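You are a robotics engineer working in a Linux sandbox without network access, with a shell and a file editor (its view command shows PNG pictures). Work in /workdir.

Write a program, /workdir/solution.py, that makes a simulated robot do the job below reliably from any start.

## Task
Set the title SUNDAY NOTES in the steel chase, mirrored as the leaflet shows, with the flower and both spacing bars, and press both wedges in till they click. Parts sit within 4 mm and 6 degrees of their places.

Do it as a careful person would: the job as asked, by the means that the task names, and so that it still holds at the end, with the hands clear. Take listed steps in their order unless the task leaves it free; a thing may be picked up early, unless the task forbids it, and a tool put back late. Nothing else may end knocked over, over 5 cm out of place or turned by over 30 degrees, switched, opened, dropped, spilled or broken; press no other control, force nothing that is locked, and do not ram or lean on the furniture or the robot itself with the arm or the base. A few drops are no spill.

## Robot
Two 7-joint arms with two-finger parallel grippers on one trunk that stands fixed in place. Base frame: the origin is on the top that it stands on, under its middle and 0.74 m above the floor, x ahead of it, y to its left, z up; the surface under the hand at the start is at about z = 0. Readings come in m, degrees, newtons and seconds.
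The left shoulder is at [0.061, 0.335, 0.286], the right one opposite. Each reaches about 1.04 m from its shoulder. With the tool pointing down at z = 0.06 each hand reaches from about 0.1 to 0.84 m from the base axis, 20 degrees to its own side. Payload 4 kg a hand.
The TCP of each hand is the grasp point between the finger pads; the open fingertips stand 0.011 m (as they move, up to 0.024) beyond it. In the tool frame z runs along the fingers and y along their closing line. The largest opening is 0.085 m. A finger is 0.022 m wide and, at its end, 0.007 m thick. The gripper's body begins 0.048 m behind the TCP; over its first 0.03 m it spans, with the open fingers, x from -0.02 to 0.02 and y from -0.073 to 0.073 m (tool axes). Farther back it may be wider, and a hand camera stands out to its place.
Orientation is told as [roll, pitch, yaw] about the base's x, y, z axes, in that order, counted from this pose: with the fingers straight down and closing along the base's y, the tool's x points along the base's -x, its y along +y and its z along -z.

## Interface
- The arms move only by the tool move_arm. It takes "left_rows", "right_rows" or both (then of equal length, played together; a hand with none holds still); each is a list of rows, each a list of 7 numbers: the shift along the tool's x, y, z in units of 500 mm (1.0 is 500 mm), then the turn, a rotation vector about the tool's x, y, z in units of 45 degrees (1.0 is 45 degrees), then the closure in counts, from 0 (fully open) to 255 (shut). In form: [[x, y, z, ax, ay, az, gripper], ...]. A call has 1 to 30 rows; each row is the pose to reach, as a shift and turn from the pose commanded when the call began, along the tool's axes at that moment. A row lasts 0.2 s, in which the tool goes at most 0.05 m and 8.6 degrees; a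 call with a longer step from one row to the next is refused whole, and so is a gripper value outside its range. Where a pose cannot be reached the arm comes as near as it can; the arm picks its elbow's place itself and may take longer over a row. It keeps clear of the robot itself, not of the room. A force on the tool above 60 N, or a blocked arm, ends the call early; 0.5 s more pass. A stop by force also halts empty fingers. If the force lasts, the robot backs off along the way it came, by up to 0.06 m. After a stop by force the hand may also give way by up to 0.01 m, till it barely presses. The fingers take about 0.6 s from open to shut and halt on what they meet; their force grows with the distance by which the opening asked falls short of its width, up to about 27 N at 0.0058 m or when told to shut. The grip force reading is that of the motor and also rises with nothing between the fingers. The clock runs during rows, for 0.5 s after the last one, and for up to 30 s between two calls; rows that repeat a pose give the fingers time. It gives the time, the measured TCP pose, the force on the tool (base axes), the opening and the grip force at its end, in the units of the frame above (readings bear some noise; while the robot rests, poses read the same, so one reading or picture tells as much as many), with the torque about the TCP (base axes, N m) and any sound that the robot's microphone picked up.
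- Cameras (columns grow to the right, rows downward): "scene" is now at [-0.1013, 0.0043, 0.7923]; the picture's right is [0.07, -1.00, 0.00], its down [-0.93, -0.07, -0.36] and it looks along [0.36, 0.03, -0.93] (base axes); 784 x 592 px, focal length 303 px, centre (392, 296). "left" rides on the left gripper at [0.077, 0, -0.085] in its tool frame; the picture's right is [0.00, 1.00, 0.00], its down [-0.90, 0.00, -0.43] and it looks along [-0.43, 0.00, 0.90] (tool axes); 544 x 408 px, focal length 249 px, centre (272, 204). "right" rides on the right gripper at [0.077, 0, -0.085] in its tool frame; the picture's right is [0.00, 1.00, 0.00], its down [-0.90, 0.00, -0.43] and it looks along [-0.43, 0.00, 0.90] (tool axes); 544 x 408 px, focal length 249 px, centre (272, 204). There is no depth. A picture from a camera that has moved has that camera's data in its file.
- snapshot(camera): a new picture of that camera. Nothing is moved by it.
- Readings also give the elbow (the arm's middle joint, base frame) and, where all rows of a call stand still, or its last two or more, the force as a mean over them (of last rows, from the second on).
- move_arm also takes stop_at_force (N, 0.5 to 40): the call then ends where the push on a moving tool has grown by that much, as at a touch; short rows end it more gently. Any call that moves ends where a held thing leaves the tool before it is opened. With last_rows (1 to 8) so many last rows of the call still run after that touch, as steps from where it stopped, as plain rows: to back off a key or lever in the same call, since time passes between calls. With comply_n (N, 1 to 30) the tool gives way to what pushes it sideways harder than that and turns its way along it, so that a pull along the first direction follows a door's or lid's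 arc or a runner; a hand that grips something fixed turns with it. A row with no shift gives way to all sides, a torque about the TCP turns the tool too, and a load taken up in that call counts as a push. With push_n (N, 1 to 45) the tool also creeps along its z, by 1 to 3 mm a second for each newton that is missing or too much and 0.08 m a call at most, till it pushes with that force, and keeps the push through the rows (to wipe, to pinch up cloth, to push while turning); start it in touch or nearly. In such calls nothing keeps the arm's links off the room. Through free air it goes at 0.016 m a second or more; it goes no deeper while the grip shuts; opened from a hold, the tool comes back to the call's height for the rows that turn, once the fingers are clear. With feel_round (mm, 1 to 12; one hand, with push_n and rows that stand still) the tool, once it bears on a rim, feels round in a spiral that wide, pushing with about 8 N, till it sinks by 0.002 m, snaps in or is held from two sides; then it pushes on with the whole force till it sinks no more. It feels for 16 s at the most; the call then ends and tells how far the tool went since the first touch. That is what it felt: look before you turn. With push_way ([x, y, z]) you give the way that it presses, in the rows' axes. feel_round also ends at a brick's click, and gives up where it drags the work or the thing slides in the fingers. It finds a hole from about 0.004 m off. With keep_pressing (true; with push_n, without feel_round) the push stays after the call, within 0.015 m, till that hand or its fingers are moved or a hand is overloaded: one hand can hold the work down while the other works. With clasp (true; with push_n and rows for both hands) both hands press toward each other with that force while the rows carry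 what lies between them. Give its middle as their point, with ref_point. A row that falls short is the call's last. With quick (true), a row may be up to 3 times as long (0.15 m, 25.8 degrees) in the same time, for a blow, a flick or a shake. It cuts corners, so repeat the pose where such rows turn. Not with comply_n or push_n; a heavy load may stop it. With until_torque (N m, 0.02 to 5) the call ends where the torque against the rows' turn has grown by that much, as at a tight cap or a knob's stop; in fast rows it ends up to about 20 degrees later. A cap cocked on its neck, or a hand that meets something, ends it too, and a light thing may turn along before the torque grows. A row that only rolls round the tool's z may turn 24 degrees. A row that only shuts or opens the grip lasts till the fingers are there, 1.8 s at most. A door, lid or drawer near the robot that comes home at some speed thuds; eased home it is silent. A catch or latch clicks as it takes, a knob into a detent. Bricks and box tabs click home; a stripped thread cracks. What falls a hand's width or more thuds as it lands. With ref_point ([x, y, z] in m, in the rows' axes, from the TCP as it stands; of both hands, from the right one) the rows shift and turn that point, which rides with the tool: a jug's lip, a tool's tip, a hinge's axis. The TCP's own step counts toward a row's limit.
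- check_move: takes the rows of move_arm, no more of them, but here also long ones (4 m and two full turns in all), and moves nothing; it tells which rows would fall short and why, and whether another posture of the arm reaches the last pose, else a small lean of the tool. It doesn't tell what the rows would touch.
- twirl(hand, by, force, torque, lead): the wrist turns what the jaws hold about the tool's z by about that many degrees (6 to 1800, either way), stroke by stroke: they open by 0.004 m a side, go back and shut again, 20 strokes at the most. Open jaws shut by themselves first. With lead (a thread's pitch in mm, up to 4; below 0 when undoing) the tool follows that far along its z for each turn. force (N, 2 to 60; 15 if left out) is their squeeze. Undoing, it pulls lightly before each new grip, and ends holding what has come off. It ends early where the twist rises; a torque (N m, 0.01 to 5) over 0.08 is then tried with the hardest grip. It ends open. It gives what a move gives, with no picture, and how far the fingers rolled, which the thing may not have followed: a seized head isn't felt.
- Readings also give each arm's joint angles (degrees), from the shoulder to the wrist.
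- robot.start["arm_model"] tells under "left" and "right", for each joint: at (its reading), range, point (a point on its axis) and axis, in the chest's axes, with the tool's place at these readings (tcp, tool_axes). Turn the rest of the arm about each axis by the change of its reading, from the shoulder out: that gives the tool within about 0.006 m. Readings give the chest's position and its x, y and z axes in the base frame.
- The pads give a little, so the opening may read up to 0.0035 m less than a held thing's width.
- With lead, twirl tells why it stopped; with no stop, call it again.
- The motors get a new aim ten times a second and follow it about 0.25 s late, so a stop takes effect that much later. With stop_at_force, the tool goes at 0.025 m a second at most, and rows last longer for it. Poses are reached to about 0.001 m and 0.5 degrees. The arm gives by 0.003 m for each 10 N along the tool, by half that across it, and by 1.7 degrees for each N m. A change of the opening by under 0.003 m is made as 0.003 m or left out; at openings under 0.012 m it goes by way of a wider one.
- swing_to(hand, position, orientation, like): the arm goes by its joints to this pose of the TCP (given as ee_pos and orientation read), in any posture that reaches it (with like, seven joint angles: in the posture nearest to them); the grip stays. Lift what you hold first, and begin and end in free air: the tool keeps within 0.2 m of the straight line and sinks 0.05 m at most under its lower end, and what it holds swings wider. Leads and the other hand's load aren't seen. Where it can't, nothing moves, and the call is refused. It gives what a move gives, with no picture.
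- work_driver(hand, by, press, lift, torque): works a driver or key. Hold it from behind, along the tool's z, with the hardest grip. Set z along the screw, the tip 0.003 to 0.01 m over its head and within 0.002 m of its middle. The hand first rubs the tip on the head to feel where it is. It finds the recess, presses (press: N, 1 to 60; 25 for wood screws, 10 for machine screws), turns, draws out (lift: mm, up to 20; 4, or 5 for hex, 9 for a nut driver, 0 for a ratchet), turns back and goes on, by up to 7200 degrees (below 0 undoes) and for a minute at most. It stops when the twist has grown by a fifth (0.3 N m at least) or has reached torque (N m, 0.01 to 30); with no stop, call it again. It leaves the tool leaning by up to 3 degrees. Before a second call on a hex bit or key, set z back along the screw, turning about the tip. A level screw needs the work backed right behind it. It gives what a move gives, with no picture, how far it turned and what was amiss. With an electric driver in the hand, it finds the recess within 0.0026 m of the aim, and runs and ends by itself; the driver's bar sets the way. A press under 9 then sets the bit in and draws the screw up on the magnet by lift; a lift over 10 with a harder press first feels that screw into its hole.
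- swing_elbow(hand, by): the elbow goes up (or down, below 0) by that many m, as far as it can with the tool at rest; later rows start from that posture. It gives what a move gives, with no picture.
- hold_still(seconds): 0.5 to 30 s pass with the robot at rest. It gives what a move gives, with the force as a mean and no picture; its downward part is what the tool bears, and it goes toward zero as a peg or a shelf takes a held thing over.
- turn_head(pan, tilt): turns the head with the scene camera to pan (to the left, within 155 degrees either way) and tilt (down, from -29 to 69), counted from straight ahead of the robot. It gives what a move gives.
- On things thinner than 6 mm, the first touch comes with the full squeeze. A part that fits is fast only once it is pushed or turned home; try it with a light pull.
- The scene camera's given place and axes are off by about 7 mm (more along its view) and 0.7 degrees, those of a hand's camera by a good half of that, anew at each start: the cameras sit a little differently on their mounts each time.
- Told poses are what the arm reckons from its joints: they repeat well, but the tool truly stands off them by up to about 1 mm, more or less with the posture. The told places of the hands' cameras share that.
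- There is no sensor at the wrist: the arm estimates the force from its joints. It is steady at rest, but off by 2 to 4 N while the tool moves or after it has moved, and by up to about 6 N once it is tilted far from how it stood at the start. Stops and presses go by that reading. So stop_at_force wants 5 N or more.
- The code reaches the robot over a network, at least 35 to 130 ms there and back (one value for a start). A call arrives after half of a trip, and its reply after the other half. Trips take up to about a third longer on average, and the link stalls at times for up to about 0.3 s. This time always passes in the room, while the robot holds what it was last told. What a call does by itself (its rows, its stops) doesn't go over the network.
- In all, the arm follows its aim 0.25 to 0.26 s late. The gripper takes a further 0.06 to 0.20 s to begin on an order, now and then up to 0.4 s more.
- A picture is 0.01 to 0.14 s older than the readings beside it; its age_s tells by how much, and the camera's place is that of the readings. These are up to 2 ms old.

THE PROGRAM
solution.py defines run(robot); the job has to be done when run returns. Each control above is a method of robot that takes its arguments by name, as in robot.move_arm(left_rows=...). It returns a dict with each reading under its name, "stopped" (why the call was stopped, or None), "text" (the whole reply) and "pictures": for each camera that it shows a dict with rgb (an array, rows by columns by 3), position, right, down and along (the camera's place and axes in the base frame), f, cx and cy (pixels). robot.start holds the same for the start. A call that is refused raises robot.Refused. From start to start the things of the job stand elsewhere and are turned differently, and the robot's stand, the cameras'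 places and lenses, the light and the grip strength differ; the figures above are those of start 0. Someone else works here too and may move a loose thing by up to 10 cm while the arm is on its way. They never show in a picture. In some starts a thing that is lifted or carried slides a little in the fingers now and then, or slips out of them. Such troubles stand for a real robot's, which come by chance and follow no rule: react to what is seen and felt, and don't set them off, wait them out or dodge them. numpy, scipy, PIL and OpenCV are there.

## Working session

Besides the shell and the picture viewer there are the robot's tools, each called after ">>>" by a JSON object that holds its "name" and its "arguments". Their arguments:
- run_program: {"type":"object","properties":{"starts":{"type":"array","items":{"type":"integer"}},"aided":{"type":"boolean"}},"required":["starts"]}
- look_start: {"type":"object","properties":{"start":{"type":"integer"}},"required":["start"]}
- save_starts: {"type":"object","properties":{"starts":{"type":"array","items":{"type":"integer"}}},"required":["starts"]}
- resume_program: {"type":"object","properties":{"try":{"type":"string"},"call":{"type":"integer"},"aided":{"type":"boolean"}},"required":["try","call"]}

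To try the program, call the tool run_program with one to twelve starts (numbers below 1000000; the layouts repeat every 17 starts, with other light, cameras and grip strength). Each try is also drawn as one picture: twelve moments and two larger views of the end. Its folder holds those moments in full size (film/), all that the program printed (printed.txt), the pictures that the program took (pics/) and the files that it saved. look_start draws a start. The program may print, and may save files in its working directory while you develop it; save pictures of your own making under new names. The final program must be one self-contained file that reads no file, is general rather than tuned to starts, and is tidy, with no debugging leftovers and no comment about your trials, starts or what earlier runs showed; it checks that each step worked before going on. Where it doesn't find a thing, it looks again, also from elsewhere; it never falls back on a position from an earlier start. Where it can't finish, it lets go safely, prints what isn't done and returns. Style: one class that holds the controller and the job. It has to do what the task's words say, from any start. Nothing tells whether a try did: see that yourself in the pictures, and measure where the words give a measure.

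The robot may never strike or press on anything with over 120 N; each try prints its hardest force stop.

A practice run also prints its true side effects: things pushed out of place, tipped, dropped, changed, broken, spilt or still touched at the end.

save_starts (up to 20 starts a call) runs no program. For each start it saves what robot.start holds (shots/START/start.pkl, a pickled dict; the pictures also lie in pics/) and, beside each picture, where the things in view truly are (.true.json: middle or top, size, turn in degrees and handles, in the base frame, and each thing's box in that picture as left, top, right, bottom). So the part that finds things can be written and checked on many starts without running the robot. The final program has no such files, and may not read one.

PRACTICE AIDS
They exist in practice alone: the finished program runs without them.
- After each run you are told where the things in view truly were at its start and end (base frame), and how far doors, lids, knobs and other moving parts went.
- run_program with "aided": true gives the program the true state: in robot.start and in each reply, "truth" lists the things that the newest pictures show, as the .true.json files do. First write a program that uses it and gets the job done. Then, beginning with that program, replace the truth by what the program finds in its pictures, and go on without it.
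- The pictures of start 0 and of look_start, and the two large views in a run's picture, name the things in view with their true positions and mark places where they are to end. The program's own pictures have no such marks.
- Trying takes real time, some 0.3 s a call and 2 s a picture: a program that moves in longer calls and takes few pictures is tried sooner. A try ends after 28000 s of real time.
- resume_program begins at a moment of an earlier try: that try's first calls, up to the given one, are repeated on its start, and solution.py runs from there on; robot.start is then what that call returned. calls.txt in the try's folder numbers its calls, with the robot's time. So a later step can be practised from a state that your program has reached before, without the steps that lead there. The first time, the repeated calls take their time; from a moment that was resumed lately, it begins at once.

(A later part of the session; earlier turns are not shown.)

```bash
cd /workdir && cat src/d_vision.py src/d_vparts.py
```

```text
# ---------------------------------------------------------------- pictures

PROBES = nudge(1e-5 * np.eye(6))
WEAKEST_EDGE = 0.025


def make_view(picture):
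    """A picture as logarithms of its colours, with its camera's pose and lens."""
    rot = Rotation.from_matrix(np.transpose([picture['right'], picture['down'], picture['along']])).as_matrix()
    logs = np.log(cv2.GaussianBlur(picture['rgb'].astype(np.float32), (0, 0), 0.7) + 5)
    return Record(pose=frame(rot, picture['position']), f=picture['f'], logs=logs, cover=[], tones={},
                  centre=np.array([picture['cx'], picture['cy']]) - 0.5, size=np.array(logs.shape[1::-1]))


def tone(view, name):
    if name not in view.tones:
        view.tones[name] = view.logs @ np.float32(TONES[name])
    return view.tones[name]


def project(view, points):
    local = (points - view.pose[:3, 3]) @ view.pose[:3, :3]
    return local[..., :2] / np.maximum(local[..., 2:], 1e-3) * view.f + view.centre


def ground(view, pixels, height):
    """Where the rays through some pixels come down to a given height."""
    flat = (np.asarray(pixels) - view.centre) / view.f
    rays = flat @ view.pose[:3, :2].T + view.pose[:3, 2]
    return view.pose[:3, 3] + rays * (height - view.pose[2, 3]) / np.minimum(rays[..., 2:], -1e-3)


def sample(image, pixels):
    return map_coordinates(image, [pixels[..., 1], pixels[..., 0]], order=1, mode='nearest')


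def crossing(view, points, box):
    """At which shares of their way the rays to some points enter and leave a box."""
    (pose, half, rounding), eye = box, view.pose[:3, 3]
    start, ray = (eye - pose[:3, 3]) @ pose[:3, :3], (points - eye) @ pose[:3, :3] + 1e-12
    middle, width = -start / ray, np.add(half, rounding) / np.abs(ray)
    return (middle - width).max(-1), (middle + width).min(-1)


def visible(view, points, boxes=()):
    """Which points lie in the picture, hidden neither by the robot nor by one of the boxes."""
    pixels = project(view, points)
    seen = ((pixels > 2) & (pixels < view.size - 3)).all(-1)
    for box in [*view.cover, *boxes]:
        enter, leave = crossing(view, points, box)
        hidden = seen & (enter < leave) & (enter < 0.995) & (leave > 0)
        if box[2] > 0.03:
            shares = np.linspace(enter[hidden], leave[hidden], 7, axis=-1).clip(0, 1)[..., None]
            hidden[hidden] = gap(shares * points[hidden][:, None] + (1 - shares) * view.pose[:3, 3], 0.002, [box]) < 0
        seen &= ~hidden
    return seen


def table_colour(view, points, boxes=()):
    """The commonest colour at some points of the table."""
    pixels = np.round(project(view, points[visible(view, points, boxes)])).astype(int)
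    logs = view.logs[pixels[:, 1], pixels[:, 0]]
    hues = logs - logs.mean(1, keepdims=True)
    alike = norm(hues[:, None] - hues[::max(1, len(hues) // 100)], axis=2) < 0.05
    return np.median(logs[alike[:, alike.sum(0).argmax()]], 0)


def rectangle(low, high, height=0.0):
    return np.array([(low[0], low[1], height), (high[0], low[1], height),
                     (high[0], high[1], height), (low[0], high[1], height)])


def along(segments, spacing, margin=0.1):
    """Points and directions along line segments."""
    points, ways = [], []
    for start, end in segments:
        count = max(1, int(round(norm(end - start) / spacing)))
        points.append(start + np.outer(margin + (1 - 2 * margin) * (np.arange(count) + 0.5) / count, end - start))
        ways.append(np.tile(unit(end - start), (count, 1)))
    return np.concatenate(points), np.concatenate(ways)


def around(corners, spacing):
    """Points and directions along a closed polygon."""
    return along(zip(corners, np.roll(corners, -1, 0)), spacing)


def silhouette(view, pose, corners):
    """The corners of a convex body that bound it in a view, counter-clockwise as seen."""
    pixels = project(view, mapped(pose, corners)).astype(np.float32)
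    return corners[cv2.convexHull(pixels, clockwise=True, returnPoints=False)[:, 0]]


def find_edges(view, pose, name, points, ways, reach):
    """For model points, the nearby picture edges where a tone is higher on the left: pixels, normals, strengths."""
    pixels = project(view, mapped(pose, points))
    tangents = unit(project(view, mapped(pose, points + 1e-4 * ways)) - pixels)
    normals = tangents[:, ::-1] * (1, -1)
    steps = np.arange(-reach - 1.5, reach + 1.51, 0.5)
    lines = pixels[:, None] + normals[:, None] * steps[:, None]
    strip = np.float32(lines[:, :, None] + tangents[:, None, None] * [[-1], [0], [1]]).reshape(len(lines), -1, 2)
    logs = cv2.remap(view.logs, strip, None, cv2.INTER_LINEAR, borderMode=cv2.BORDER_REPLICATE)
    logs = logs.reshape(len(lines), -1, 3, 3).mean(2)
    profile, rows = logs @ TONES[name], np.arange(len(lines))[:, None]
    slope = profile[:, 2:] - profile[:, :-2]
    rough = (slope * (1 - 0.3 * (steps[1:-1] / reach) ** 2))[:, 2:-2].argmax(1)[:, None] + 2
    colours = np.exp(logs)
    change = colours[:, 2:] - colours[:, :-2]
    steepness = (change * change[rows, rough]).sum(-1)
    best = rough - 2 + steepness[rows, np.clip(rough + np.arange(-2, 3), 1, slope.shape[1] - 2)].argmax(1)[:, None]
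    before, peak, after = steepness[rows, np.clip(best + np.arange(-1, 2), 0, slope.shape[1] - 1)].T
    fine = np.clip(0.25 * (before - after) / np.minimum(before - 2 * peak + after, -1e-9), -0.5, 0.5)
    return pixels + normals * (steps[best[:, 0] + 1] + fine)[:, None], normals, slope[rows, rough][:, 0]


def fit_edges(views, model, pose, sigma, reaches, boxes=(), prior=None, pivot=np.eye(4)):
    """Moves a model till its edges lie on those in the pictures.

    model(view, pose) lists (tone, points, directions); sigma tells how far the pose may stray from the prior, along
    and about the axes of a pivot in the model. Returns the pose and the share of the points in sight that fit.
    """
    prior = pose if prior is None else prior
    for reach in reaches:
        sets, total = [], 0
        for view in views:
            for name, points, ways in model(view, pose):
                seen = visible(view, mapped(pose, points), boxes)
                if not seen.any():
                    continue
                pixels, normals, strength = find_edges(view, pose, name, points[seen], ways[seen], reach)
                clear = strength > WEAKEST_EDGE
                sets.append((view, points[seen][clear], pixels[clear], normals[clear]))
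                total += seen.sum()
        if total < 8:
            return pose, 0.0
        for _ in range(3):
            probed = np.concatenate([[pose], pose @ PROBES])
            misses = np.concatenate([((project(view, mapped(probed, points)) - pixels) * normals).sum(-1)
                                     for view, points, pixels, normals in sets], 1)
            strays = offset(prior @ pivot, probed @ pivot) / sigma
            weights = 1 / np.sqrt(1 + (misses[0] / max(0.5, reach / 4)) ** 2) / max(1.0, reach / 3)
            errors = np.concatenate([misses * weights, strays], 1)
            pose = pose @ nudge(-1e-5 * np.linalg.lstsq((errors[1:] - errors[0]).T, errors[0], rcond=None)[0])
    return pose, (np.abs(misses[0]) < 1.0).sum() / total


def camera_mount(view):
    """A hand camera's true place on the tool, from how it sees the open gripper."""
    points, ways = along(np.concatenate([GRIPPER_EDGES[:, ::-1], GRIPPER_EDGES * (1, -1, 1)]), 0.001)
    view = Record(**{**vars(view), 'pose': CAMERA_MOUNT, 'cover': []})
    normals = unit(project(view, points + 1e-4 * ways) - project(view, points))[:, ::-1] * (3, -3)
    shifts = grid(*[np.arange(-0.0135, 0.014, 0.0015)] * 3)
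    pixels = project(view, points[::2] + shifts[:, None])
    dark = cv2.GaussianBlur(tone(view, 'dark'), (0, 0), 1.3)
    contrast = np.clip(sample(dark, pixels + normals[::2]) - sample(dark, pixels - normals[::2]), -0.5, 0.7)
    pose, share = fit_edges([view], lambda *_: [('dark', points, ways)], shift(*shifts[contrast.mean(1).argmax()]),
                            np.array([0.005] * 3 + [0.006] * 3), (5, 3, 2, 2), prior=np.eye(4))
    return inv(pose) @ CAMERA_MOUNT, share


def chase_edges(view, pose):
    """The chase as a model for fit_edges."""
    outer = np.concatenate([rectangle(np.negative(OUTSIDE), OUTSIDE, height) for height in (0, RIM)])
    return [('blue', *around(silhouette(view, pose, outer), 0.004)),
            ('dark', *around(rectangle(np.negative(POCKET), POCKET, RIM), 0.004)),
            *[('red', *around(rectangle(*mark, RIM), 0.004)) for mark in RED_MARKS]]


def find_chase(view):
    """The chase in a wide view: a dark grey rectangle on the table's colour, with red marks at one end."""
    places = grid(np.arange(-0.1, 1.0, 0.004), np.arange(-0.8, 0.8, 0.004), [0.01]).reshape(-1, 400, 3)
    blue, light = (sample(tone(view, name), project(view, places)) for name in ('blue', 'light'))
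    seen = visible(view, places)
    steel = np.float32(seen & (blue > 0.12) & (light < -0.2))
    table = np.float32(seen & (np.abs(blue) < 0.12) & (light > -0.5))
    patch = grid(*[np.arange(-32, 33) * 0.004] * 2, [0]).reshape(65, 65, 3)
    best = (0, None)
    for yaw in range(0, 180, 6):
        beyond = (np.abs(mapped(turn('z', -yaw), patch)[..., :2]) - OUTSIDE).max(-1)
        inner, outer = np.float32(beyond < 0), np.float32((beyond > 0.004) & (beyond < 0.02))
        score = cv2.filter2D(steel, -1, inner / inner.sum()) * cv2.filter2D(table, -1, outer / outer.sum())
        if score.max() > best[0]:
            best = score.max(), shift(*places.reshape(-1, 3)[score.argmax(), :2]) @ turn('z', yaw)
    if best[0] < 0.3:
        return None
    sigma = np.array([0.01, 0.01, 0.002, 0.003, 0.003, 0.1])
    guesses = best[1] @ frame(at=grid(*[np.arange(-0.018, 0.02, 0.006)] * 2, [0]))
    pose = max((fit_edges([view], chase_edges, guess, sigma, (4, 2)) for guess in guesses), key=lambda fit: fit[1])[0]
    marks = np.concatenate([around(rectangle(*mark, RIM), 0.004)[0] for mark in RED_MARKS])
    pose = max(pose, pose @ turn('z', 180),
               key=lambda twin: sample(tone(view, 'red'), project(view, mapped(twin, marks))).mean())
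    pose, share = fit_edges([view], chase_edges, pose, sigma, (3, 2))
    return pose if share > 0.5 else None


def find_leaflet(view, chase):
    """The pose of the middle of the leaflet's lower edge; its y axis points behind the leaflet."""
    lean = turn('x', 90 - LEAFLET_LEAN)
    points, ways = around(mapped(lean, rectangle((-LEAFLET_WIDTH / 2, 0), (LEAFLET_WIDTH / 2, LEAFLET_LENGTH))), 0.02)
    inward = 0.008 * np.cross(lean[:3, 2], ways)
    guesses = grid(np.arange(-0.25, 0.25, 0.008), np.arange(0.1, 0.4, 0.008), [0], np.arange(-30, 31, 3))
    poses = chase @ frame(at=guesses[:, :3]) @ turn('z', guesses[:, 3])
    inside, outside = (sample(tone(view, 'paper'), project(view, mapped(poses, points + side * inward)))
                       for side in (1, -1))
    score = np.clip(inside - outside, -0.2, 0.4).mean(1)
    return fit_edges([view], lambda *_: [('paper', points, ways)], poses[score.argmax()],
                     np.array([0.02, 0.02, 0.002, 0.01, 0.01, 0.1]), (4, 3, 2))


# ---------------------------------------------------------------- finding parts

FACE = 0.001 * grid(np.arange(-6, 7, 2), np.arange(-10, 11, 2), [10.7])


def colour_of(kind):
    return {'bar': 'blue', 'wedge': 'red'}.get(kind, 'wood')


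@cache
def body(kind):
    """Corners of a part; those of a block without its raised sign."""
    half = HALF_SIZES[kind]
    top, bottom = (rectangle(-half, half, side * half[2]) for side in (1, -1))
    if kind == 'wedge':
        return np.concatenate([top, bottom + (0, 0, CHAMFER[2]), bottom - np.sign(bottom) * (*CHAMFER[:2], 0)])
    return np.concatenate([top - (0, 0, RELIEF * (kind != 'bar')), bottom])


@cache
def sign_of(kind):
    """A block's sign: points and directions along its outline, and the block's face at 10 and 1 pixels a millimetre."""
    loops = [np.array([point.split(',') for point in loop.split()], int) for loop in OUTLINES[kind].split('/')]
    face = np.full((10 * WIDTHS[kind], 320), 255, np.uint8)
    cv2.fillPoly(face, [loop[:, ::-1] + (160, 5 * WIDTHS[kind]) for loop in loops], 0)
    small = cv2.resize(np.float32(face), None, fx=0.1, fy=0.1, interpolation=cv2.INTER_AREA)
    corners = [np.c_[1e-4 * loop, np.full(len(loop), HALF_SIZES[kind][2])] for loop in loops]
    sides = [side for loop in corners for side in zip(loop, np.roll(loop, -1, 0)) if norm(side[1] - side[0]) > 0.0012]
    points, ways = along(sides, 0.0015)
    return Record(outline=loops[0], points=points, ways=ways, face=face, small=cv2.GaussianBlur(small, (3, 3), 0))


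def part_edges(kind):
    """A part as a model for fit_edges: its outline, and its sign if that faces the camera."""
    def model(view, pose):
        points, ways = around(silhouette(view, pose, body(kind)), 0.004 if kind == 'bar' else 0.002)
        ends = (kind == 'bar') & (np.abs(ways[:, 0]) < 0.5)
        edges = [(colour_of(kind), points[~ends], ways[~ends]), ('navy', points[ends], ways[ends])]
        eye = (inv(pose) @ view.pose)[:3, 3]
        if kind in OUTLINES and unit(eye)[2] > 0.4:
            points, ways = sign_of(kind).points, sign_of(kind).ways
            facing = (np.cross(ways, (0, 0, 1)) * (eye - points)).sum(1) > 0
            edges.append(('red' if kind == '*' else 'dark', points - np.outer(facing, (0, 0, RELIEF)), ways))
        return edges
    return model


def looseness(pose, rise, tilt):
    """How far a resting part may stray along and about its own axes."""
    upright = np.abs(pose[2, :3]) > 0.7
    return np.concatenate([np.where(upright, rise, 0.006), np.where(upright, 0.3, tilt)])


def fit_part(views, kind, pose, sigma, boxes=(), starts=((0, 0, 0),), pivot=np.eye(4)):
    """A part's pose from its edges and the share of them that fit, the best of some shifted first guesses."""
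    reach = max(3, round(0.003 * views[0].f / norm(views[0].pose[:3, 3] - pose[:3, 3])))
    fits = [fit_edges(views, part_edges(kind), shift(*start) @ pose, sigma, (reach, 3, 2, 2), boxes, pose, pivot)
            for start in starts]
    return max(fits, key=lambda fit: round(fit[1], 1))


def levelled(kind, pose):
    """The pose without tilts that are too small to tell."""
    least = {'bar': 0.003, 'wedge': 0.002 if abs(pose[2, 2]) < 0.96 else 0.01}.get(kind, 0.0013)
    up = np.where(np.abs(pose[2, :3]) * HALF_SIZES[kind] < least, 0, pose[2, :3])
    return pose @ frame(Rotation.align_vectors([pose[2, :3]], [up])[0].as_matrix())


def settled(views, kind, pose, boxes):
    """A resting part's pose from several views, and the share of its edges that fit."""
    pose = fit_part(views, kind, pose, looseness(pose, 0.004, 0.15), boxes)[0]
    return fit_part(views, kind, levelled(kind, pose), looseness(pose, 0.004, 1e-4), boxes)


def resting(kind, rot, place):
    """The pose of a part that lies on the table or on a board, turned as given."""
    return frame(rot[..., :3, :3], (place[0], place[1], BOARD / 2 + np.abs(rot[2, :3]) @ HALF_SIZES[kind]))
< truncated lines 289-337 >
...]
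        clear &= visible(view, mapped(twin, points), boxes) & (strength > 0.1)
        clear &= (np.abs(backdrop) < half - 0.0012).all(1)
    depths = [cv2.pointPolygonTest(np.float32(-sign.outline), point[:2], True) for point in 1e4 * sign.points]
    excess = 1e4 * np.subtract(*misses)[clear] * norm(view.pose[:3, 3] - pose[:3, 3]) / view.f
    causes, weights = np.c_[depths, normals][clear], 1
    for _ in range(4):
        amounts = np.linalg.solve(causes.T * weights @ causes + np.diag([15, 0.1, 0.1]), causes.T * weights @ excess)
        weights = 1 / (1 + ((excess - causes @ amounts) / 3) ** 2)
    return amounts[0]


def righted(views, kind, pose, boxes):
    """A part's pose, with a half turn if it is an S that stands the other way round."""
    return pose @ turn('z', 180 * (kind == 'S' and sum(uprightness(view, pose, boxes) for view in views) < 0))


def upside_down(view, kind, pose, boxes):
    """Whether an S or an N clearly fits a picture better with a half turn; an N differs by one serif only."""
    if kind != 'N':
        return kind == 'S' and uprightness(view, pose, boxes) < -0.5
    fits = [fit_part([view], kind, guess, looseness(guess, 0.002, 0.03), boxes) for guess in pose @ turn('z', [0, 180])]
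    merit, rival = (sign_match(view, kind, fit) + share / 4 for fit, share in fits)
    return rival > merit + 0.008


def in_sight(view, kind, pose, boxes=()):
    """The share of a part that a view would show, and none if it looks at it too flatly."""
    points = mapped(pose, grid(np.linspace(-1, 1, 5), (-1, 0, 1), (-1, 1)) * HALF_SIZES[kind])
    return visible(view, points, boxes).mean() * (unit(view.pose[:3, 3] - pose[:3, 3])[2] > 0.55)


def shadow(chart, kind, pose):
    """The polygon that a part covers on a chart, in its cells."""
    places = ground(chart.view, project(chart.view, mapped(pose, body(kind))), CHART_HEIGHT)
    return cv2.convexHull(np.float32(mapped(inv(chart.pose), places)[:, 1::-1] / CHART_CELL))[:, 0]


def slid(chart, kind, poses):
    """Slides a part from each of some poses to where it covers most votes nearby: their sums, and the new poses."""
    reach = 65 if kind == 'bar' else 26
    middle = shadow(chart, kind, poses[0]).mean(0)
    window = cv2.getRectSubPix(chart.votes[kind], (2 * reach + 1, 2 * reach + 1), middle.tolist())
    scores, slides = [], []
    for pose in poses:
        corners = shadow(chart, kind, pose)
        low = np.floor(corners.min(0))
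        stamp = np.zeros(np.minimum(corners.max(0) - low + 2, 2 * reach).astype(int)[::-1], np.float32)
        cv2.fillConvexPoly(stamp, np.int32(np.round(16 * (corners - low))), 1, shift=4)
        _, score, _, corner = cv2.minMaxLoc(cv2.matchTemplate(window, stamp, cv2.TM_CCORR))
        scores.append(score)
        slides.append(chart.pose[:3, :2] @ (corner + middle - reach - low)[::-1] * CHART_CELL)
    return np.array(scores), frame(at=np.array(slides)) @ poses


def resting_poses(kind, place):
    """The ways in which a part may lie on the table at a place."""
    yaws = turn('z', np.arange(0, 180, 4 if kind == 'bar' else 10))
    return np.array([resting(kind, yaw @ turn(*side), place) for side in RESTING_SIDES[kind] for yaw in yaws])


def match_outline(chart, kind, place):
    """The likeliest resting poses of a part whose colour shows near a place."""
    scores, poses = slid(chart, kind, resting_poses(kind, place))
    chosen = []
    for index in np.argsort(-scores):
        known = any(near(pose, twin, np.inf, 45) for pose in chosen for twin in turn('z', [0, 180]) @ poses[index])
        if scores.max() - scores[index] <= 0.4 * abs(scores.max()) and not known:
            chosen.append(poses[index])
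    return chosen


def inkiness(view, pose, points, boxes=()):
    """How much some points of a block look like its sign rather than like wood or the table."""
    points = mapped(pose, points)
    pixels = project(view, points[visible(view, points, boxes)])
    dark, wood, red = (sample(tone(view, name), pixels) for name in ('dark', 'wood', 'red'))
    return np.mean(((dark > 0.3) & (wood < 0.1)) | (red > 0.6)) if len(pixels) > 10 else 0.15


def face_ink(view, pose):
    """How much the side of a block that is taken for its face looks like it."""
    return inkiness(view, pose, FACE, [(pose @ shift(z=-0.002), HALF_SIZES['block'] - (0, 0, 0.002), 0)])


def overlap(view, kind, pose, boxes, alike):
    """How well a part's outline and the patch of its colour cover each other, from 0 to 1.

    Signs count for neither, nor does what boxes hide of the part, nor the colour of things alike around it.
    """
    corners = project(view, mapped(pose, silhouette(view, pose, body(kind))))
    scale = view.f / norm(view.pose[:3, 3] - pose[:3, 3])
    pixels = corners.mean(0) + scale * grid(*[np.linspace(-1, 1, 70)] * 2) * (HALF_SIZES[kind].max() + 0.019)
    outward = unit(np.roll(corners, -1, 0) - corners)[:, ::-1] * (-1, 1)
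    beyond = ((pixels[:, None] - corners) * outward).sum(-1).max(1) / scale
    eye, floor = view.pose[:3, 3], ground(view, pixels, BOARD)
    surface = eye + (floor - eye) * crossing(view, floor, (pose, HALF_SIZES[kind], 0))[0][:, None]
    counted = np.where(beyond < 0, visible(view, surface, boxes), (beyond < 0.009) & visible(view, floor, alike))
    colour, dark, red = (sample(tone(view, name), pixels) for name in (colour_of(kind), 'dark', 'red'))
    counted &= (red < 0.55) | (kind == 'wedge')
    coloured = counted & (colour > (0.35 if kind == 'block' else 0.55) * np.percentile(colour[beyond < 0], 80))
    inside = counted & (beyond < 0) & (coloured | (dark < 0.3) | (kind != 'block'))
    return (inside & coloured).sum() / max(1, (inside | coloured).sum())


def judged(view, kind, pose, boxes):
    """A guess at a part, fitted to a view: its pose, whether it fits and is sure, and how good the view was."""
    pose, share = fit_part([view], kind, pose, looseness(pose, 0.002, 0.02 if kind == 'wedge' else 0.1), boxes)
    pose = righted([view], kind, pose, boxes)
    match = sign_match(view, kind, pose) if kind in OUTLINES else share
    sight = view.pose[:3, 3] - pose[:3, 3]
    part = Record(kind=kind, pose=levelled(kind, pose), fits=share > 0.55 and match > 0.7, merit=match + share / 4,
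                  quality=view.f / norm(sight) * unit(sight)[2] ** 2)
    part.merit += 0.15 * (kind == 'bar' and face_up(part))
    part.merit -= (kind == 'wedge') * (0.15 * (pose[2, 2] < -0.7) + 0.08 * (abs(pose[2, 1]) > 0.7))
    if kind == 'block':
        ink, cover = face_ink(view, pose), overlap(view, kind, pose, boxes, boxes)
        part.merit += ink - 8 * max(0, 0.88 - cover) - 3 * np.sort(np.abs(pose[2, :3]))[1]
        part.quality *= 0.8 + ink
        part.fits = share > 0.5 and cover > 0.85 and part.quality > CLOSE_LOOK \
            and inkiness(view, frame(at=pose[:3, 3]), FACE * (1, 0.6, 1)) < 0.2
    part.sure = part.fits and in_sight(view, kind, pose, boxes) > 0.85
    return part


def identify(chart, kind, place, boxes):
    """The part that rests near a place."""
    view = chart.view
    if view.f / norm(view.pose[:3, 3] - place) < LEAST_SCALE:
        return Record(kind=kind, pose=match_outline(chart, kind, place)[0], sure=False, quality=0)
    if kind == 'block':
        fits = [fit for fit in (judged(view, *guess, boxes) for guess in read_sign(view, place)) if fit.fits]
        if fits:
            return max(fits, key=lambda fit: fit.merit)
    poses = match_outline(chart, kind, place)
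    if kind != 'bar':
        poses += [pose @ turn('x', 180) for pose in poses if abs(pose[2, 2]) < 0.5]
    return max((judged(view, kind, pose, boxes) for pose in poses), key=lambda fit: fit.merit)


def leaning_poses(kind, place):
    """The ways in which a part may lean on something at a place."""
    if kind == 'bar':
        yaw, pitch, roll = grid(np.arange(0, 180, 4), np.arange(-15, 16, 7.5), np.arange(0, 180, 30)).T
        return shift(*place) @ turn('z', yaw) @ turn('y', pitch) @ turn('x', roll)
    yaw, roll = grid(np.arange(0, 180, 10), np.arange(0, 180, 15)).T
    return np.concatenate([shift(*place) @ turn('z', yaw) @ turn('x', roll) @ turn(axis, 90) for axis in 'xyz'])


def match_leaning(charts, kind, place):
    """The likeliest leaning poses of a part near a place, each set where the views' rays to it meet."""
    scores, poses = map(np.array, zip(*(slid(chart, kind, leaning_poses(kind, place)) for chart in charts)))
    scores, eyes, chosen = scores.sum(0), np.array([chart.view.pose[:3, 3] for chart in charts]), []
    for _ in range(6):
        best = poses[:, scores.argmax()]
        rays = unit(best[:, :3, 3] - eyes)
        across = np.eye(3) - rays[:, :, None] * rays[:, None]
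        chosen.append(frame(best[0, :3, :3], np.linalg.solve(across.sum(0), np.einsum('vij,vj', across, eyes))))
        scores[np.abs((poses[0, :, :3, :3] * best[0, :3, :3]).sum(1)).min(1) > 0.92] = -np.inf
    return chosen


def tumbled(charts, kind, place, boxes):
    """The kind and pose of a part near a place from several views, however it lies; the pose is None if none fits."""
    views, sigma = [chart.view for chart in charts], np.array([0.005] * 3 + [0.2] * 3)

    def beside(pose):
        return max(0, gap(np.array([(*place[:2], pose[2, 3])]), 0.002, [(pose, HALF_SIZES[kind], 0)]))

    def rated(guess):
        pose, share = fit_part(views, kind, guess, sigma, boxes)
        cover = np.mean([overlap(view, kind, pose, boxes, charts[0].alike[kind]) for view in views])
        sunk = max(0, -0.003 - corners_of(kind, pose)[:, 2].min())
        return (share + 2 * cover) / 3 - 20 * (sunk + beside(pose)) + 0.03 * (np.abs(pose[2, :3]).max() > 0.98), pose

    def read(letter, guess):
        pose, share = fit_part(views, letter, guess, sigma, boxes)
        matches = [sign_match(view, letter, pose) for view in views]
        return (share > 0.55 and min(matches) > 0.7 and not beside(pose)) * (np.mean(matches) + share / 4), letter, pose

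    guesses = [*match_outline(charts[0], kind, place), *match_leaning(charts, kind, place)]
    flips = turn('x', [0, 180] if kind == 'wedge' else [0])
    merit, pose = max((rated(guess @ flip) for guess in guesses for flip in flips), key=lambda fit: fit[0])
    if kind == 'block':
        signs = [read(*guess) for guess in read_sign(views[0], pose[:3, 3], max(0.024, pose[2, 3] + 0.0105))]
        match, letter, upright = max(signs, key=lambda sign: sign[0], default=(0, None, None))
        if match:
            return letter, levelled(letter, righted(views, letter, upright, boxes))
        pose = max((rated(guess)[1] for guess in pose @ turn('y', [0, 90, 180, 270])),
                   key=lambda pose: max(face_ink(view, pose) for view in views) + pose[2, 2] / 50)
    if kind == 'bar' and pose[2, 2] < 0:
        pose = pose @ turn('x', 180)
    return kind, levelled(kind, pose) if merit > 0.7 else None


def blobs(mask):
    """The connected pieces of a mask, largest first, each as the indices of its cells."""
    _, labels, stats, _ = cv2.connectedComponentsWithStats(mask)
    cells = np.argwhere(labels)
    order = 1 + np.argsort(-stats[1:, cv2.CC_STAT_AREA])
    return [cells[labels[tuple(cells.T)] == label] for label in order[:40]]


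def colour_masks(chart, seen):
    """Which cells of a chart show a block, a wedge or a bar."""
    pixels = np.float32(project(chart.view, chart.places))
    wood, red, blue, dark = (cv2.remap(tone(chart.view, name), pixels, None, cv2.INTER_LINEAR)
                             for name in ('wood', 'red', 'blue', 'dark'))
    tinted, reddish = seen & (red < 0.55) & (wood > 1.4 * red), np.uint8(seen & (red > 0.55))
    plain = tinted & (wood > np.maximum(0.22, 0.25 * dark))
    near_wood = cv2.dilate(np.uint8(plain & (chart.votes['block'] > 0)), np.ones((15, 15)))
    wooden = near_wood * (tinted & (wood > 0.12)) | plain
    for cells in blobs(reddish):
        if len(cells) * CHART_CELL ** 2 < FLOWER_AREA:
            wooden[tuple(cells.T)], reddish[tuple(cells.T)] = 1, 0
    wooden = cv2.morphologyEx(wooden, cv2.MORPH_CLOSE, cv2.getStructuringElement(cv2.MORPH_ELLIPSE, (9, 9)))
    wooden = cv2.morphologyEx(wooden, cv2.MORPH_OPEN, np.ones((5, 5)))
    for cells in blobs(wooden):
        if cells.min() < 10 or (wooden.shape - cells).min() < 10:
            wooden[tuple(cells.T)] = 0
    return {'wedge': reddish, 'block': wooden, 'bar': np.uint8(seen & (blue > 0.65))}


def make_chart(view, chase, boxes, known):
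    """A view laid out on the table. For each kind of part, a cell votes 1 if it has its colour, else -1.

    Cells do not vote if they are hidden, or show a known thing that may look alike.
    """
    pose = chase @ shift(*TABLE[0], CHART_HEIGHT)
    axes = [np.arange(0, high - low, CHART_CELL) for low, high in zip(*TABLE)]
    places = mapped(pose, grid(*axes, [0])).reshape(len(axes[0]), -1, 3)
    marks = [(chase @ shift(*np.mean(mark, 0), RIM), (*np.ptp(mark, axis=0) / 2, 0), 0.003) for mark in RED_MARKS]
    coarse = places[1::3, 1::3]
    seen = visible(view, coarse, boxes) & (unit(view.pose[:3, 3] - coarse)[..., 2] > 0.4)
    seen, unmarked = (cv2.erode(cv2.resize(np.uint8(mask), places.shape[1::-1], interpolation=cv2.INTER_NEAREST), None)
                      for mask in (seen, seen & visible(view, coarse, marks)))
    votes = {'wedge': np.float32(unmarked), 'block': np.float32(unmarked), 'bar': np.float32(seen)}
    chart = Record(view=view, pose=pose, places=places, votes=votes, alike={'wedge': marks, 'block': [], 'bar': []})
    for part in known:
        kinds = {'*': ['block', 'wedge'], 'wedge': ['block', 'wedge'], 'bar': ['bar']}.get(part.kind, ['block'])
        strike(chart, part, kinds, 0)
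        for kind in kinds:
            chart.alike[kind] += boxes_of([part])
    for kind, mask in colour_masks(chart, seen > 0).items():
        votes[kind] *= 2.0 * mask - 1
    return chart


def strike(chart, part, kinds, vote):
    """Sets the votes of the cells that a part covers."""
    corners = np.int32(np.round(shadow(chart, part.kind, part.pose)))
    for kind in kinds:
        cv2.fillConvexPoly(chart.votes[kind], corners, vote)
        cv2.polylines(chart.votes[kind], [corners], True, vote, 3)


def find_parts(view, chase, boxes, known=()):
    """All parts that show on the table, except in or behind some boxes; known parts are left out too."""
    chart, parts = make_chart(view, chase, boxes, known), []
    for kind, votes in chart.votes.items():
        for _ in range(20):
            cells = next(iter(blobs(np.uint8(votes > 0))), [])
            if len(cells) * CHART_CELL ** 2 < LEAST_AREA[kind]:
                break
            cell = cells[norm(cells - cells.mean(0), axis=1).argmin()]
            parts.append(identify(chart, kind, chart.places[tuple(cell)], [*boxes, *boxes_of(known)]))
            strike(chart, parts[-1], chart.votes, -1)
            cv2.circle(votes, cell[::-1].tolist(), 4, -1, -1)
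    return parts
```

```bash
cd /workdir && cat > dev/mont.py <<'EOF'
import sys,cv2,numpy as np,glob
run=sys.argv[1]; tiles=[]
for n in sys.argv[2:]:
    f=glob.glob(f'/workdir/runs/{run}/pics/{n}*.png')[0]
    im=cv2.imread(f)
    if 'scene' in f: im=cv2.resize(im[240:510,212:572],(544,408),interpolation=cv2.INTER_CUBIC)
    im=np.clip(im*(120/np.median(im)),0,255).astype(np.uint8)
    cv2.putText(im,f.split('/')[-1],(5,22),0,0.7,(0,255,255),2); tiles.append(im)
while len(tiles)%3: tiles.append(tiles[0]*0)
cv2.imwrite('/workdir/dev/m1.png',np.vstack([np.hstack(tiles[i:i+3]) for i in range(0,len(tiles),3)]))
EOF
python dev/mont.py 062_start8470 004 405 530 595 598 600 610 756 024
```

```text
(no output)
```

View /workdir/dev/m1.png

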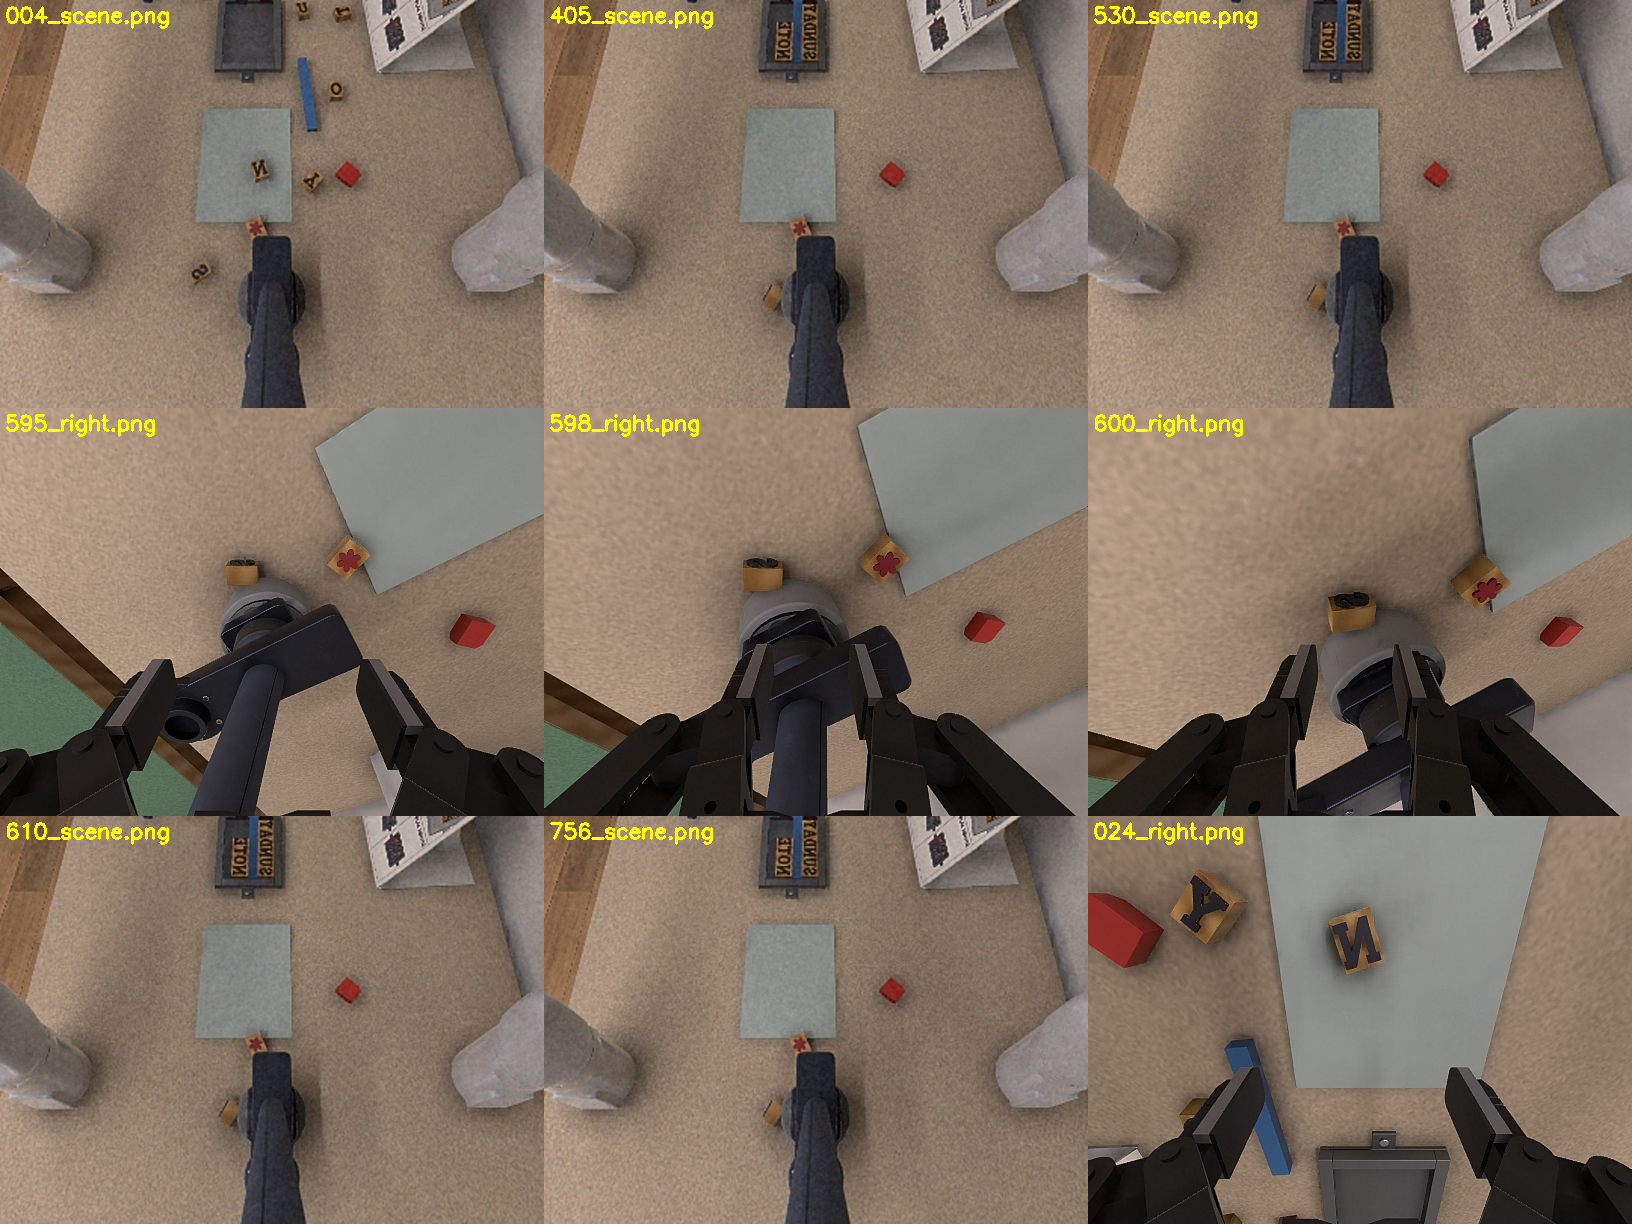

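>>> {"name": "save_starts", "arguments": {"starts": [8470,31854]}}

```text
shots/8470: start.pkl, pics/000_scene.true.json, pics/000_right.true.json, pics/000_left.true.json
shots/31854: start.pkl, pics/000_scene.true.json, pics/000_right.true.json, pics/000_left.true.json
```

```bash
cd /workdir && cat dev/mock2.py; cat dev/mockall.sh; cat dev/build.py; cat dev/calls.py; sed -n 80,200p dev/trace.py; cat dev/sum.sh
```

```text
# planner test with oracle vision: python dev/mock2.py start...   (uses src/*.py + dev/trace.py)
import sys, os, glob
src=''.join(open(f).read() for f in sorted(glob.glob('/workdir/src/[a-y]_*.py')))
exec(compile(src,'solution.py','exec'))
m=open('/workdir/dev/mock.py').read(); exec(m[m.index('class Mock'):m.index("if __name__")])
import pickle, json, time
VERBOSE=os.environ.get('V')
def world(n):
    from collections import Counter
    need=Counter(k for k,_ in SLOTS); W=[]
    for s in range(n%17,57,17):
        for f in sorted(glob.glob(f'/workdir/shots/{s}/pics/*.true.json'))[::-1]:
            for t in json.load(open(f))['things']:
                if t['name'] not in TN: continue
                k=TN[t['name']]; P=shift(*t['centre'])@turn('z',t['yaw'])@turn('y',90 if t['tilt']>60 else 0)@turn('x',t['tilt'] if t['tilt']<60 else 0)
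                if need[k]>0 and all(norm(w.pose[:3,3]-P[:3,3])>0.02 for w in W): W.append(Record(kind=k,pose=P)); need[k]-=1
    return W
def find_parts(view,chase,boxes,known=()):
    out=[]
    for w in WORLD:
        if any(norm(k.pose[:3,3]-w.pose[:3,3])<0.008 for k in known): continue
        sight=view.pose[:3,3]-w.pose[:3,3]; scale=view.f/norm(sight)
        if visible(view,corners_of(w.kind,w.pose),boxes).mean()<0.5 or unit(sight)[2]<0.4: continue
        q=scale*unit(sight)[2]**2 if scale>LEAST_SCALE else 0; sure=q>0 and in_sight(view,w.kind,w.pose,boxes)>0.85; k=w.kind
        if k in OUTLINES and w.pose[2,2]<0.7: k='block'; sure&=q>CLOSE_LOOK
        elif k in OUTLINES and not sure: k='block'
        out.append(Record(kind=k,pose=w.pose.copy(),sure=sure,quality=q))
    return out
def fit_part(views,kind,pose,*a):
    return pose,1.0
def find_chase(view,f=find_chase):
    global CH
    if CH is None: CH=f(view)
    return CH
os.makedirs('/tmp/mock',exist_ok=True)
for n in map(int,sys.argv[1:]):
    os.makedirs(f'/tmp/mock/{n}',exist_ok=True); os.chdir(f'/tmp/mock/{n}')
    exec(open('/workdir/dev/trace.py').read().replace("pickle.dump(","(lambda *a:0)(").replace("open('v%03d.pkl'%self.n,'wb')","0")); WORLD=world(n); CH=None
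    class Oracle(Dev):
        def fit_chase(s,view,pose,*a): return pose
        def advance(s):
            pickle.dump({k:v for k,v in vars(s).items() if k not in('robot','held')},open('state.pkl','wb')); super().advance()
        def recover(s):
            super().recover(); s.mishaps+=6
        def measure_load(s,*a): pass
        def puzzle_out(s,part,view):
            w=min(WORLD,key=lambda w:norm(w.pose[:3,3]-part.pose[:3,3])); vars(part).update(kind='block' if w.kind in OUTLINES and w.pose[2,2]<0.7 else w.kind,pose=w.pose.copy(),sure=True,quality=ALL_ROUND)
        def sits(s,*a): return True
        def inspect(s): s.in_doubt=False; s.look_at('bar', s.chase @ shift(z=RIM), (0.18, 0.22), list(s.chases))
        def holding(s,h): return True
        def press(s,*a): super().press(*a); s.clicked=True
        def feel(s,h,seat,g): return np.eye(4)
        def take(s,part,hold):
            r=super().take(part,hold)
            if r:
                s.held=min(WORLD,key=lambda w:norm(w.pose[:3,3]-part.pose[:3,3])); WORLD[:]=[w for w in WORLD if w is not s.held]; s.rel0=inv(part.pose)@s.held.pose
            return r
        def let_go(s,hand,spare):
            p=super().let_go(hand,spare); s.held.pose=grounded(s.held.kind,p.pose@s.rel0); WORLD.append(s.held); return p
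    from collections import Counter
    print=lambda *a,_p=__builtins__.print,**k: None if a[0]=='Trouble:' or a[0].startswith('The title') else _p(*a,**k)
    missing=Counter(k for k,_ in SLOTS)-Counter(w.kind for w in WORLD)
    for i,k in enumerate(missing): WORLD.append(Record(kind=k,pose=shift(0.16,0.0-0.06*i,0.0115)))
    r=Mock(n); d=Oracle(r); t=time.time()
    try: d.work()
    except Exception: log(traceback.format_exc()); print(traceback.format_exc()[-400:])
    T=open('trace.txt').read()
    print('start',n,'seated',d.seated,'sim %.0f s, %d calls, %d pics, cpu %.0f s'%(r.t,r.calls,d.n,time.time()-t),len(d.chases),'hands; aside',T.count('put aside'),'swings',T.count('swing'),'loaded',T.count('LOADED'),'trouble',T.count('TROUBLE'),dict(missing) or '',flush=True)
#!/bin/bash
printf '%s\n' "$@" | OMP_NUM_THREADS=1 OPENBLAS_NUM_THREADS=1 xargs -P 2 -I{} sh -c 'timeout ${T:-200} python /workdir/dev/mock2.py {} || echo start {} TIMEOUT'
import sys, glob
# build.py [dev tail files...]: final build without arguments
s=''.join(open(f).read() for f in sorted(glob.glob('/workdir/src/[a-y]_*.py')))
if len(sys.argv)>1:
    for f in sys.argv[1:]: s+='\n\n'+open(f).read()
else: s+=open('/workdir/src/z_run.py').read()
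compile(s,'solution.py','exec')
open('/workdir/solution.py','w').write(s); print(len(s.splitlines()),'lines')
class Dev2(Dev):
    calls=[]
    def call(self,name,**k):
        before={h:(self.joints(h),self.aim[h].copy()) for h in HANDS}; keys=set(self.state)
        r=super().call(name,**k)
        if name in ('move_arm','swing_to','swing_elbow'):
            h=k.get('hand') or [x for x in HANDS if x+'_rows' in k][0]
            new=[x for x in self.state if x not in keys and ('lean' in x or 'hardest' in x)]
            self.calls.append(dict(t=self.state['time_s'],name=name,hand=h,k=k,j0=before[h][0],aim=before[h][1],j1=self.joints(h),elbow=self.state[h+'_elbow'],stopped=r,new=new,chase=self.chase,leaflet=self.leaflet,reach=self.out_of_reach))
            if new: log(self.t(),'   !',new)
        if self.state['time_s']>TMAX: self.mishaps=MOST_MISHAPS
        return r
    def work(self):
        try: super().work()
        finally: pickle.dump(dict(calls=self.calls,arms=self.arms),open('calls.pkl','wb'))
DEV=Dev2
TMAX=1e9
            except Exception:
                log(self.t(),'TROUBLE',traceback.format_exc().splitlines()[-1][:90],[l.split()[-1] for l in traceback.format_exc().splitlines() if l.startswith('  File')][1:]); raise
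        return super().attempt(s,*a)
DEV=Dev
def run(robot):
    d=DEV(robot)
    try: d.work()
    except Exception: log(traceback.format_exc()); print(traceback.format_exc()[-600:])
    T=robot.snapshot(camera='scene').get('truth') or []; E=[]
    for k,s in SLOTS[:d.seated]:
        P=d.chase@s; c=[t for t in T if TN.get(t['name'])==k]
        if c:
            t=min(c,key=lambda t:norm(t['centre']-P[:3,3])); sym=180 if k in REVERSIBLE else 360
            E.append((1e3*norm(t['centre']-P[:3,3]),abs((t['yaw']-yaw_of(P)+sym/2)%sym-sym/2),t['tilt']))
    print('truth of',len(E),'worst mm/yaw/tilt',np.max(E,0) if E else '','clicks',d.clicks)
    print('seated',d.seated,'time',d.t(),'pictures',d.n,'cpu %.0f'%time.process_time())
#!/bin/bash
# compact story of a run: dev/sum.sh runs/NNN_startS [all]
for r in "$@"; do echo "== $r"; grep -E 'TROUBLE|short:|LOADED|taken False|False \[|Error|!' $r/trace.txt | grep -v "heard': 'snap" | sed 's/RuntimeError: //; s/; the comm.*\[/ [/; s/stopped in row [0-9]* //' | cut -c1-${W:-170} | head -${N:-12}; done
```

```bash
cd /workdir && cat > solution.py <<'EOF'
import pickle
def run(robot):
    s=dict(robot.start); pickle.dump(s,open('state.pkl','wb'))
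    print({k:v for k,v in s.items() if k not in('pictures','arm_model','text','truth')})
EOF
```

```text
(no output)
```

>>> {"name": "resume_program", "arguments": {"try": "062_start31854", "call": 475}}

```text
start 31854: the program ran to its end; ended at 712 s after 0 calls; force stops 0; side effects: none; picture: runs/064_start31854/film.png
truly, at the start (base frame, m): letter s block middle [0.497, 0.116, 0.012], turned 99.0 degrees; letter u block middle [0.136, 0.181, 0.012], turned 37.0 degrees; letter n block middle [0.198, 0.179, 0.012], turned 81.0 degrees; letter d block middle [0.454, 0.279, 0.012], turned -62.0 degrees; letter a block middle [0.408, 0.21, 0.012], turned 75.0 degrees; letter y block middle [0.11, 0.041, 0.012], turned -57.0 degrees; spacing bar middle [0.433, 0.414, 0.007], turned -95.0 degrees; letter n block middle [0.226, 0.52, 0.017], turned -110.0 degrees; letter o block middle [0.166, 0.098, 0.012], turned 46.0 degrees; letter t block middle [0.527, -0.125, 0.012], turned -139.0 degrees; letter s block middle [0.512, 0.416, 0.012], turned 120.0 degrees; flower block middle [0.4, -0.296, 0.012], turned -107.0 degrees; spacing bar middle [0.437, -0.115, 0.007], turned -90.0 degrees; locking wedge middle [0.485, 0.193, 0.009], turned -62.0 degrees; locking wedge middle [0.481, 0.0, 0.009], turned -84.0 degrees; leaflet middle [0.637, 0.133, 0.133], turned -92.0 degrees
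truly, at the end (base frame, m): letter s block middle [0.34, 0.082, 0.016], turned -90.0 degrees; letter d block middle [0.34, 0.15, 0.016], turned -90.0 degrees; letter a block middle [0.34, 0.173, 0.016], turned -90.0 degrees; letter y block middle [0.34, 0.196, 0.016], turned -90.0 degrees; spacing bar middle [0.265, 0.15, 0.011], turned -90.0 degrees; letter t block middle [0.29, 0.132, 0.016], turned -90.0 degrees; letter e block middle [0.29, 0.153, 0.016], turned -90.0 degrees; letter s block middle [0.29, 0.172, 0.016], turned -90.0 degrees; flower block middle [0.289, 0.195, 0.016], turned 90.0 degrees; spacing bar middle [0.315, 0.15, 0.011], turned -90.0 degrees; locking wedge middle [0.339, 0.218, 0.021], turned -90.0 degrees; locking wedge middle [0.481, 0.0, 0.009], turned -84.0 degrees; type board middle [0.305, 0.425, 0.003], turned -90.0 degrees; leaflet middle [0.637, 0.133, 0.133], turned -92.0 degrees; type board middle [0.305, -0.125, 0.003], turned -90.0 degrees
{'stopped': None, 'time_s': 711.5, 'left_ee_pos': [0.3555, 0.1576, 0.5186], 'left_orientation': [-2.2, 2.1, 107.2], 'left_force': [-2.0, -0.3, 0.5], 'left_torque': [0.28, -0.27, 0.07], 'left_grip_width': 0.0461, 'left_gripper_force': 0.1, 'left_joint angles': [30.7, 4.9, 0.5, 62.1, 0.2, 109.9, 42.7], 'left_elbow': [0.0939, 0.3162, 0.7049], 'right_ee_pos': [0.3384, 0.2178, 0.1091], 'right_orientation': [0.1, 0.0, -90.2], 'right_force': [-1.6, 1.2, -0.4], 'right_torque': [-0.16, -0.31, 0.14], 'right_grip_width': 0.0, 'right_gripper_force': 19.2, 'right_joint angles': [-95.0, -63.2, -117.1, 62.0, -53.4, 81.5, 57.4], 'right_elbow': [0.0779, 0.0479, 0.4699], "right joints allow a turn about the tool's z of": [240.0, -140.0], 'chest position': [0.0, -0.0001, 0.2857], 'chest axes': [[1.0, 0.0, 0.0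], [0.0, 1.0, 0.0], [0.0, 0.0, 1.0]], 'head pan, tilt': [13.5, 66.3]}
```

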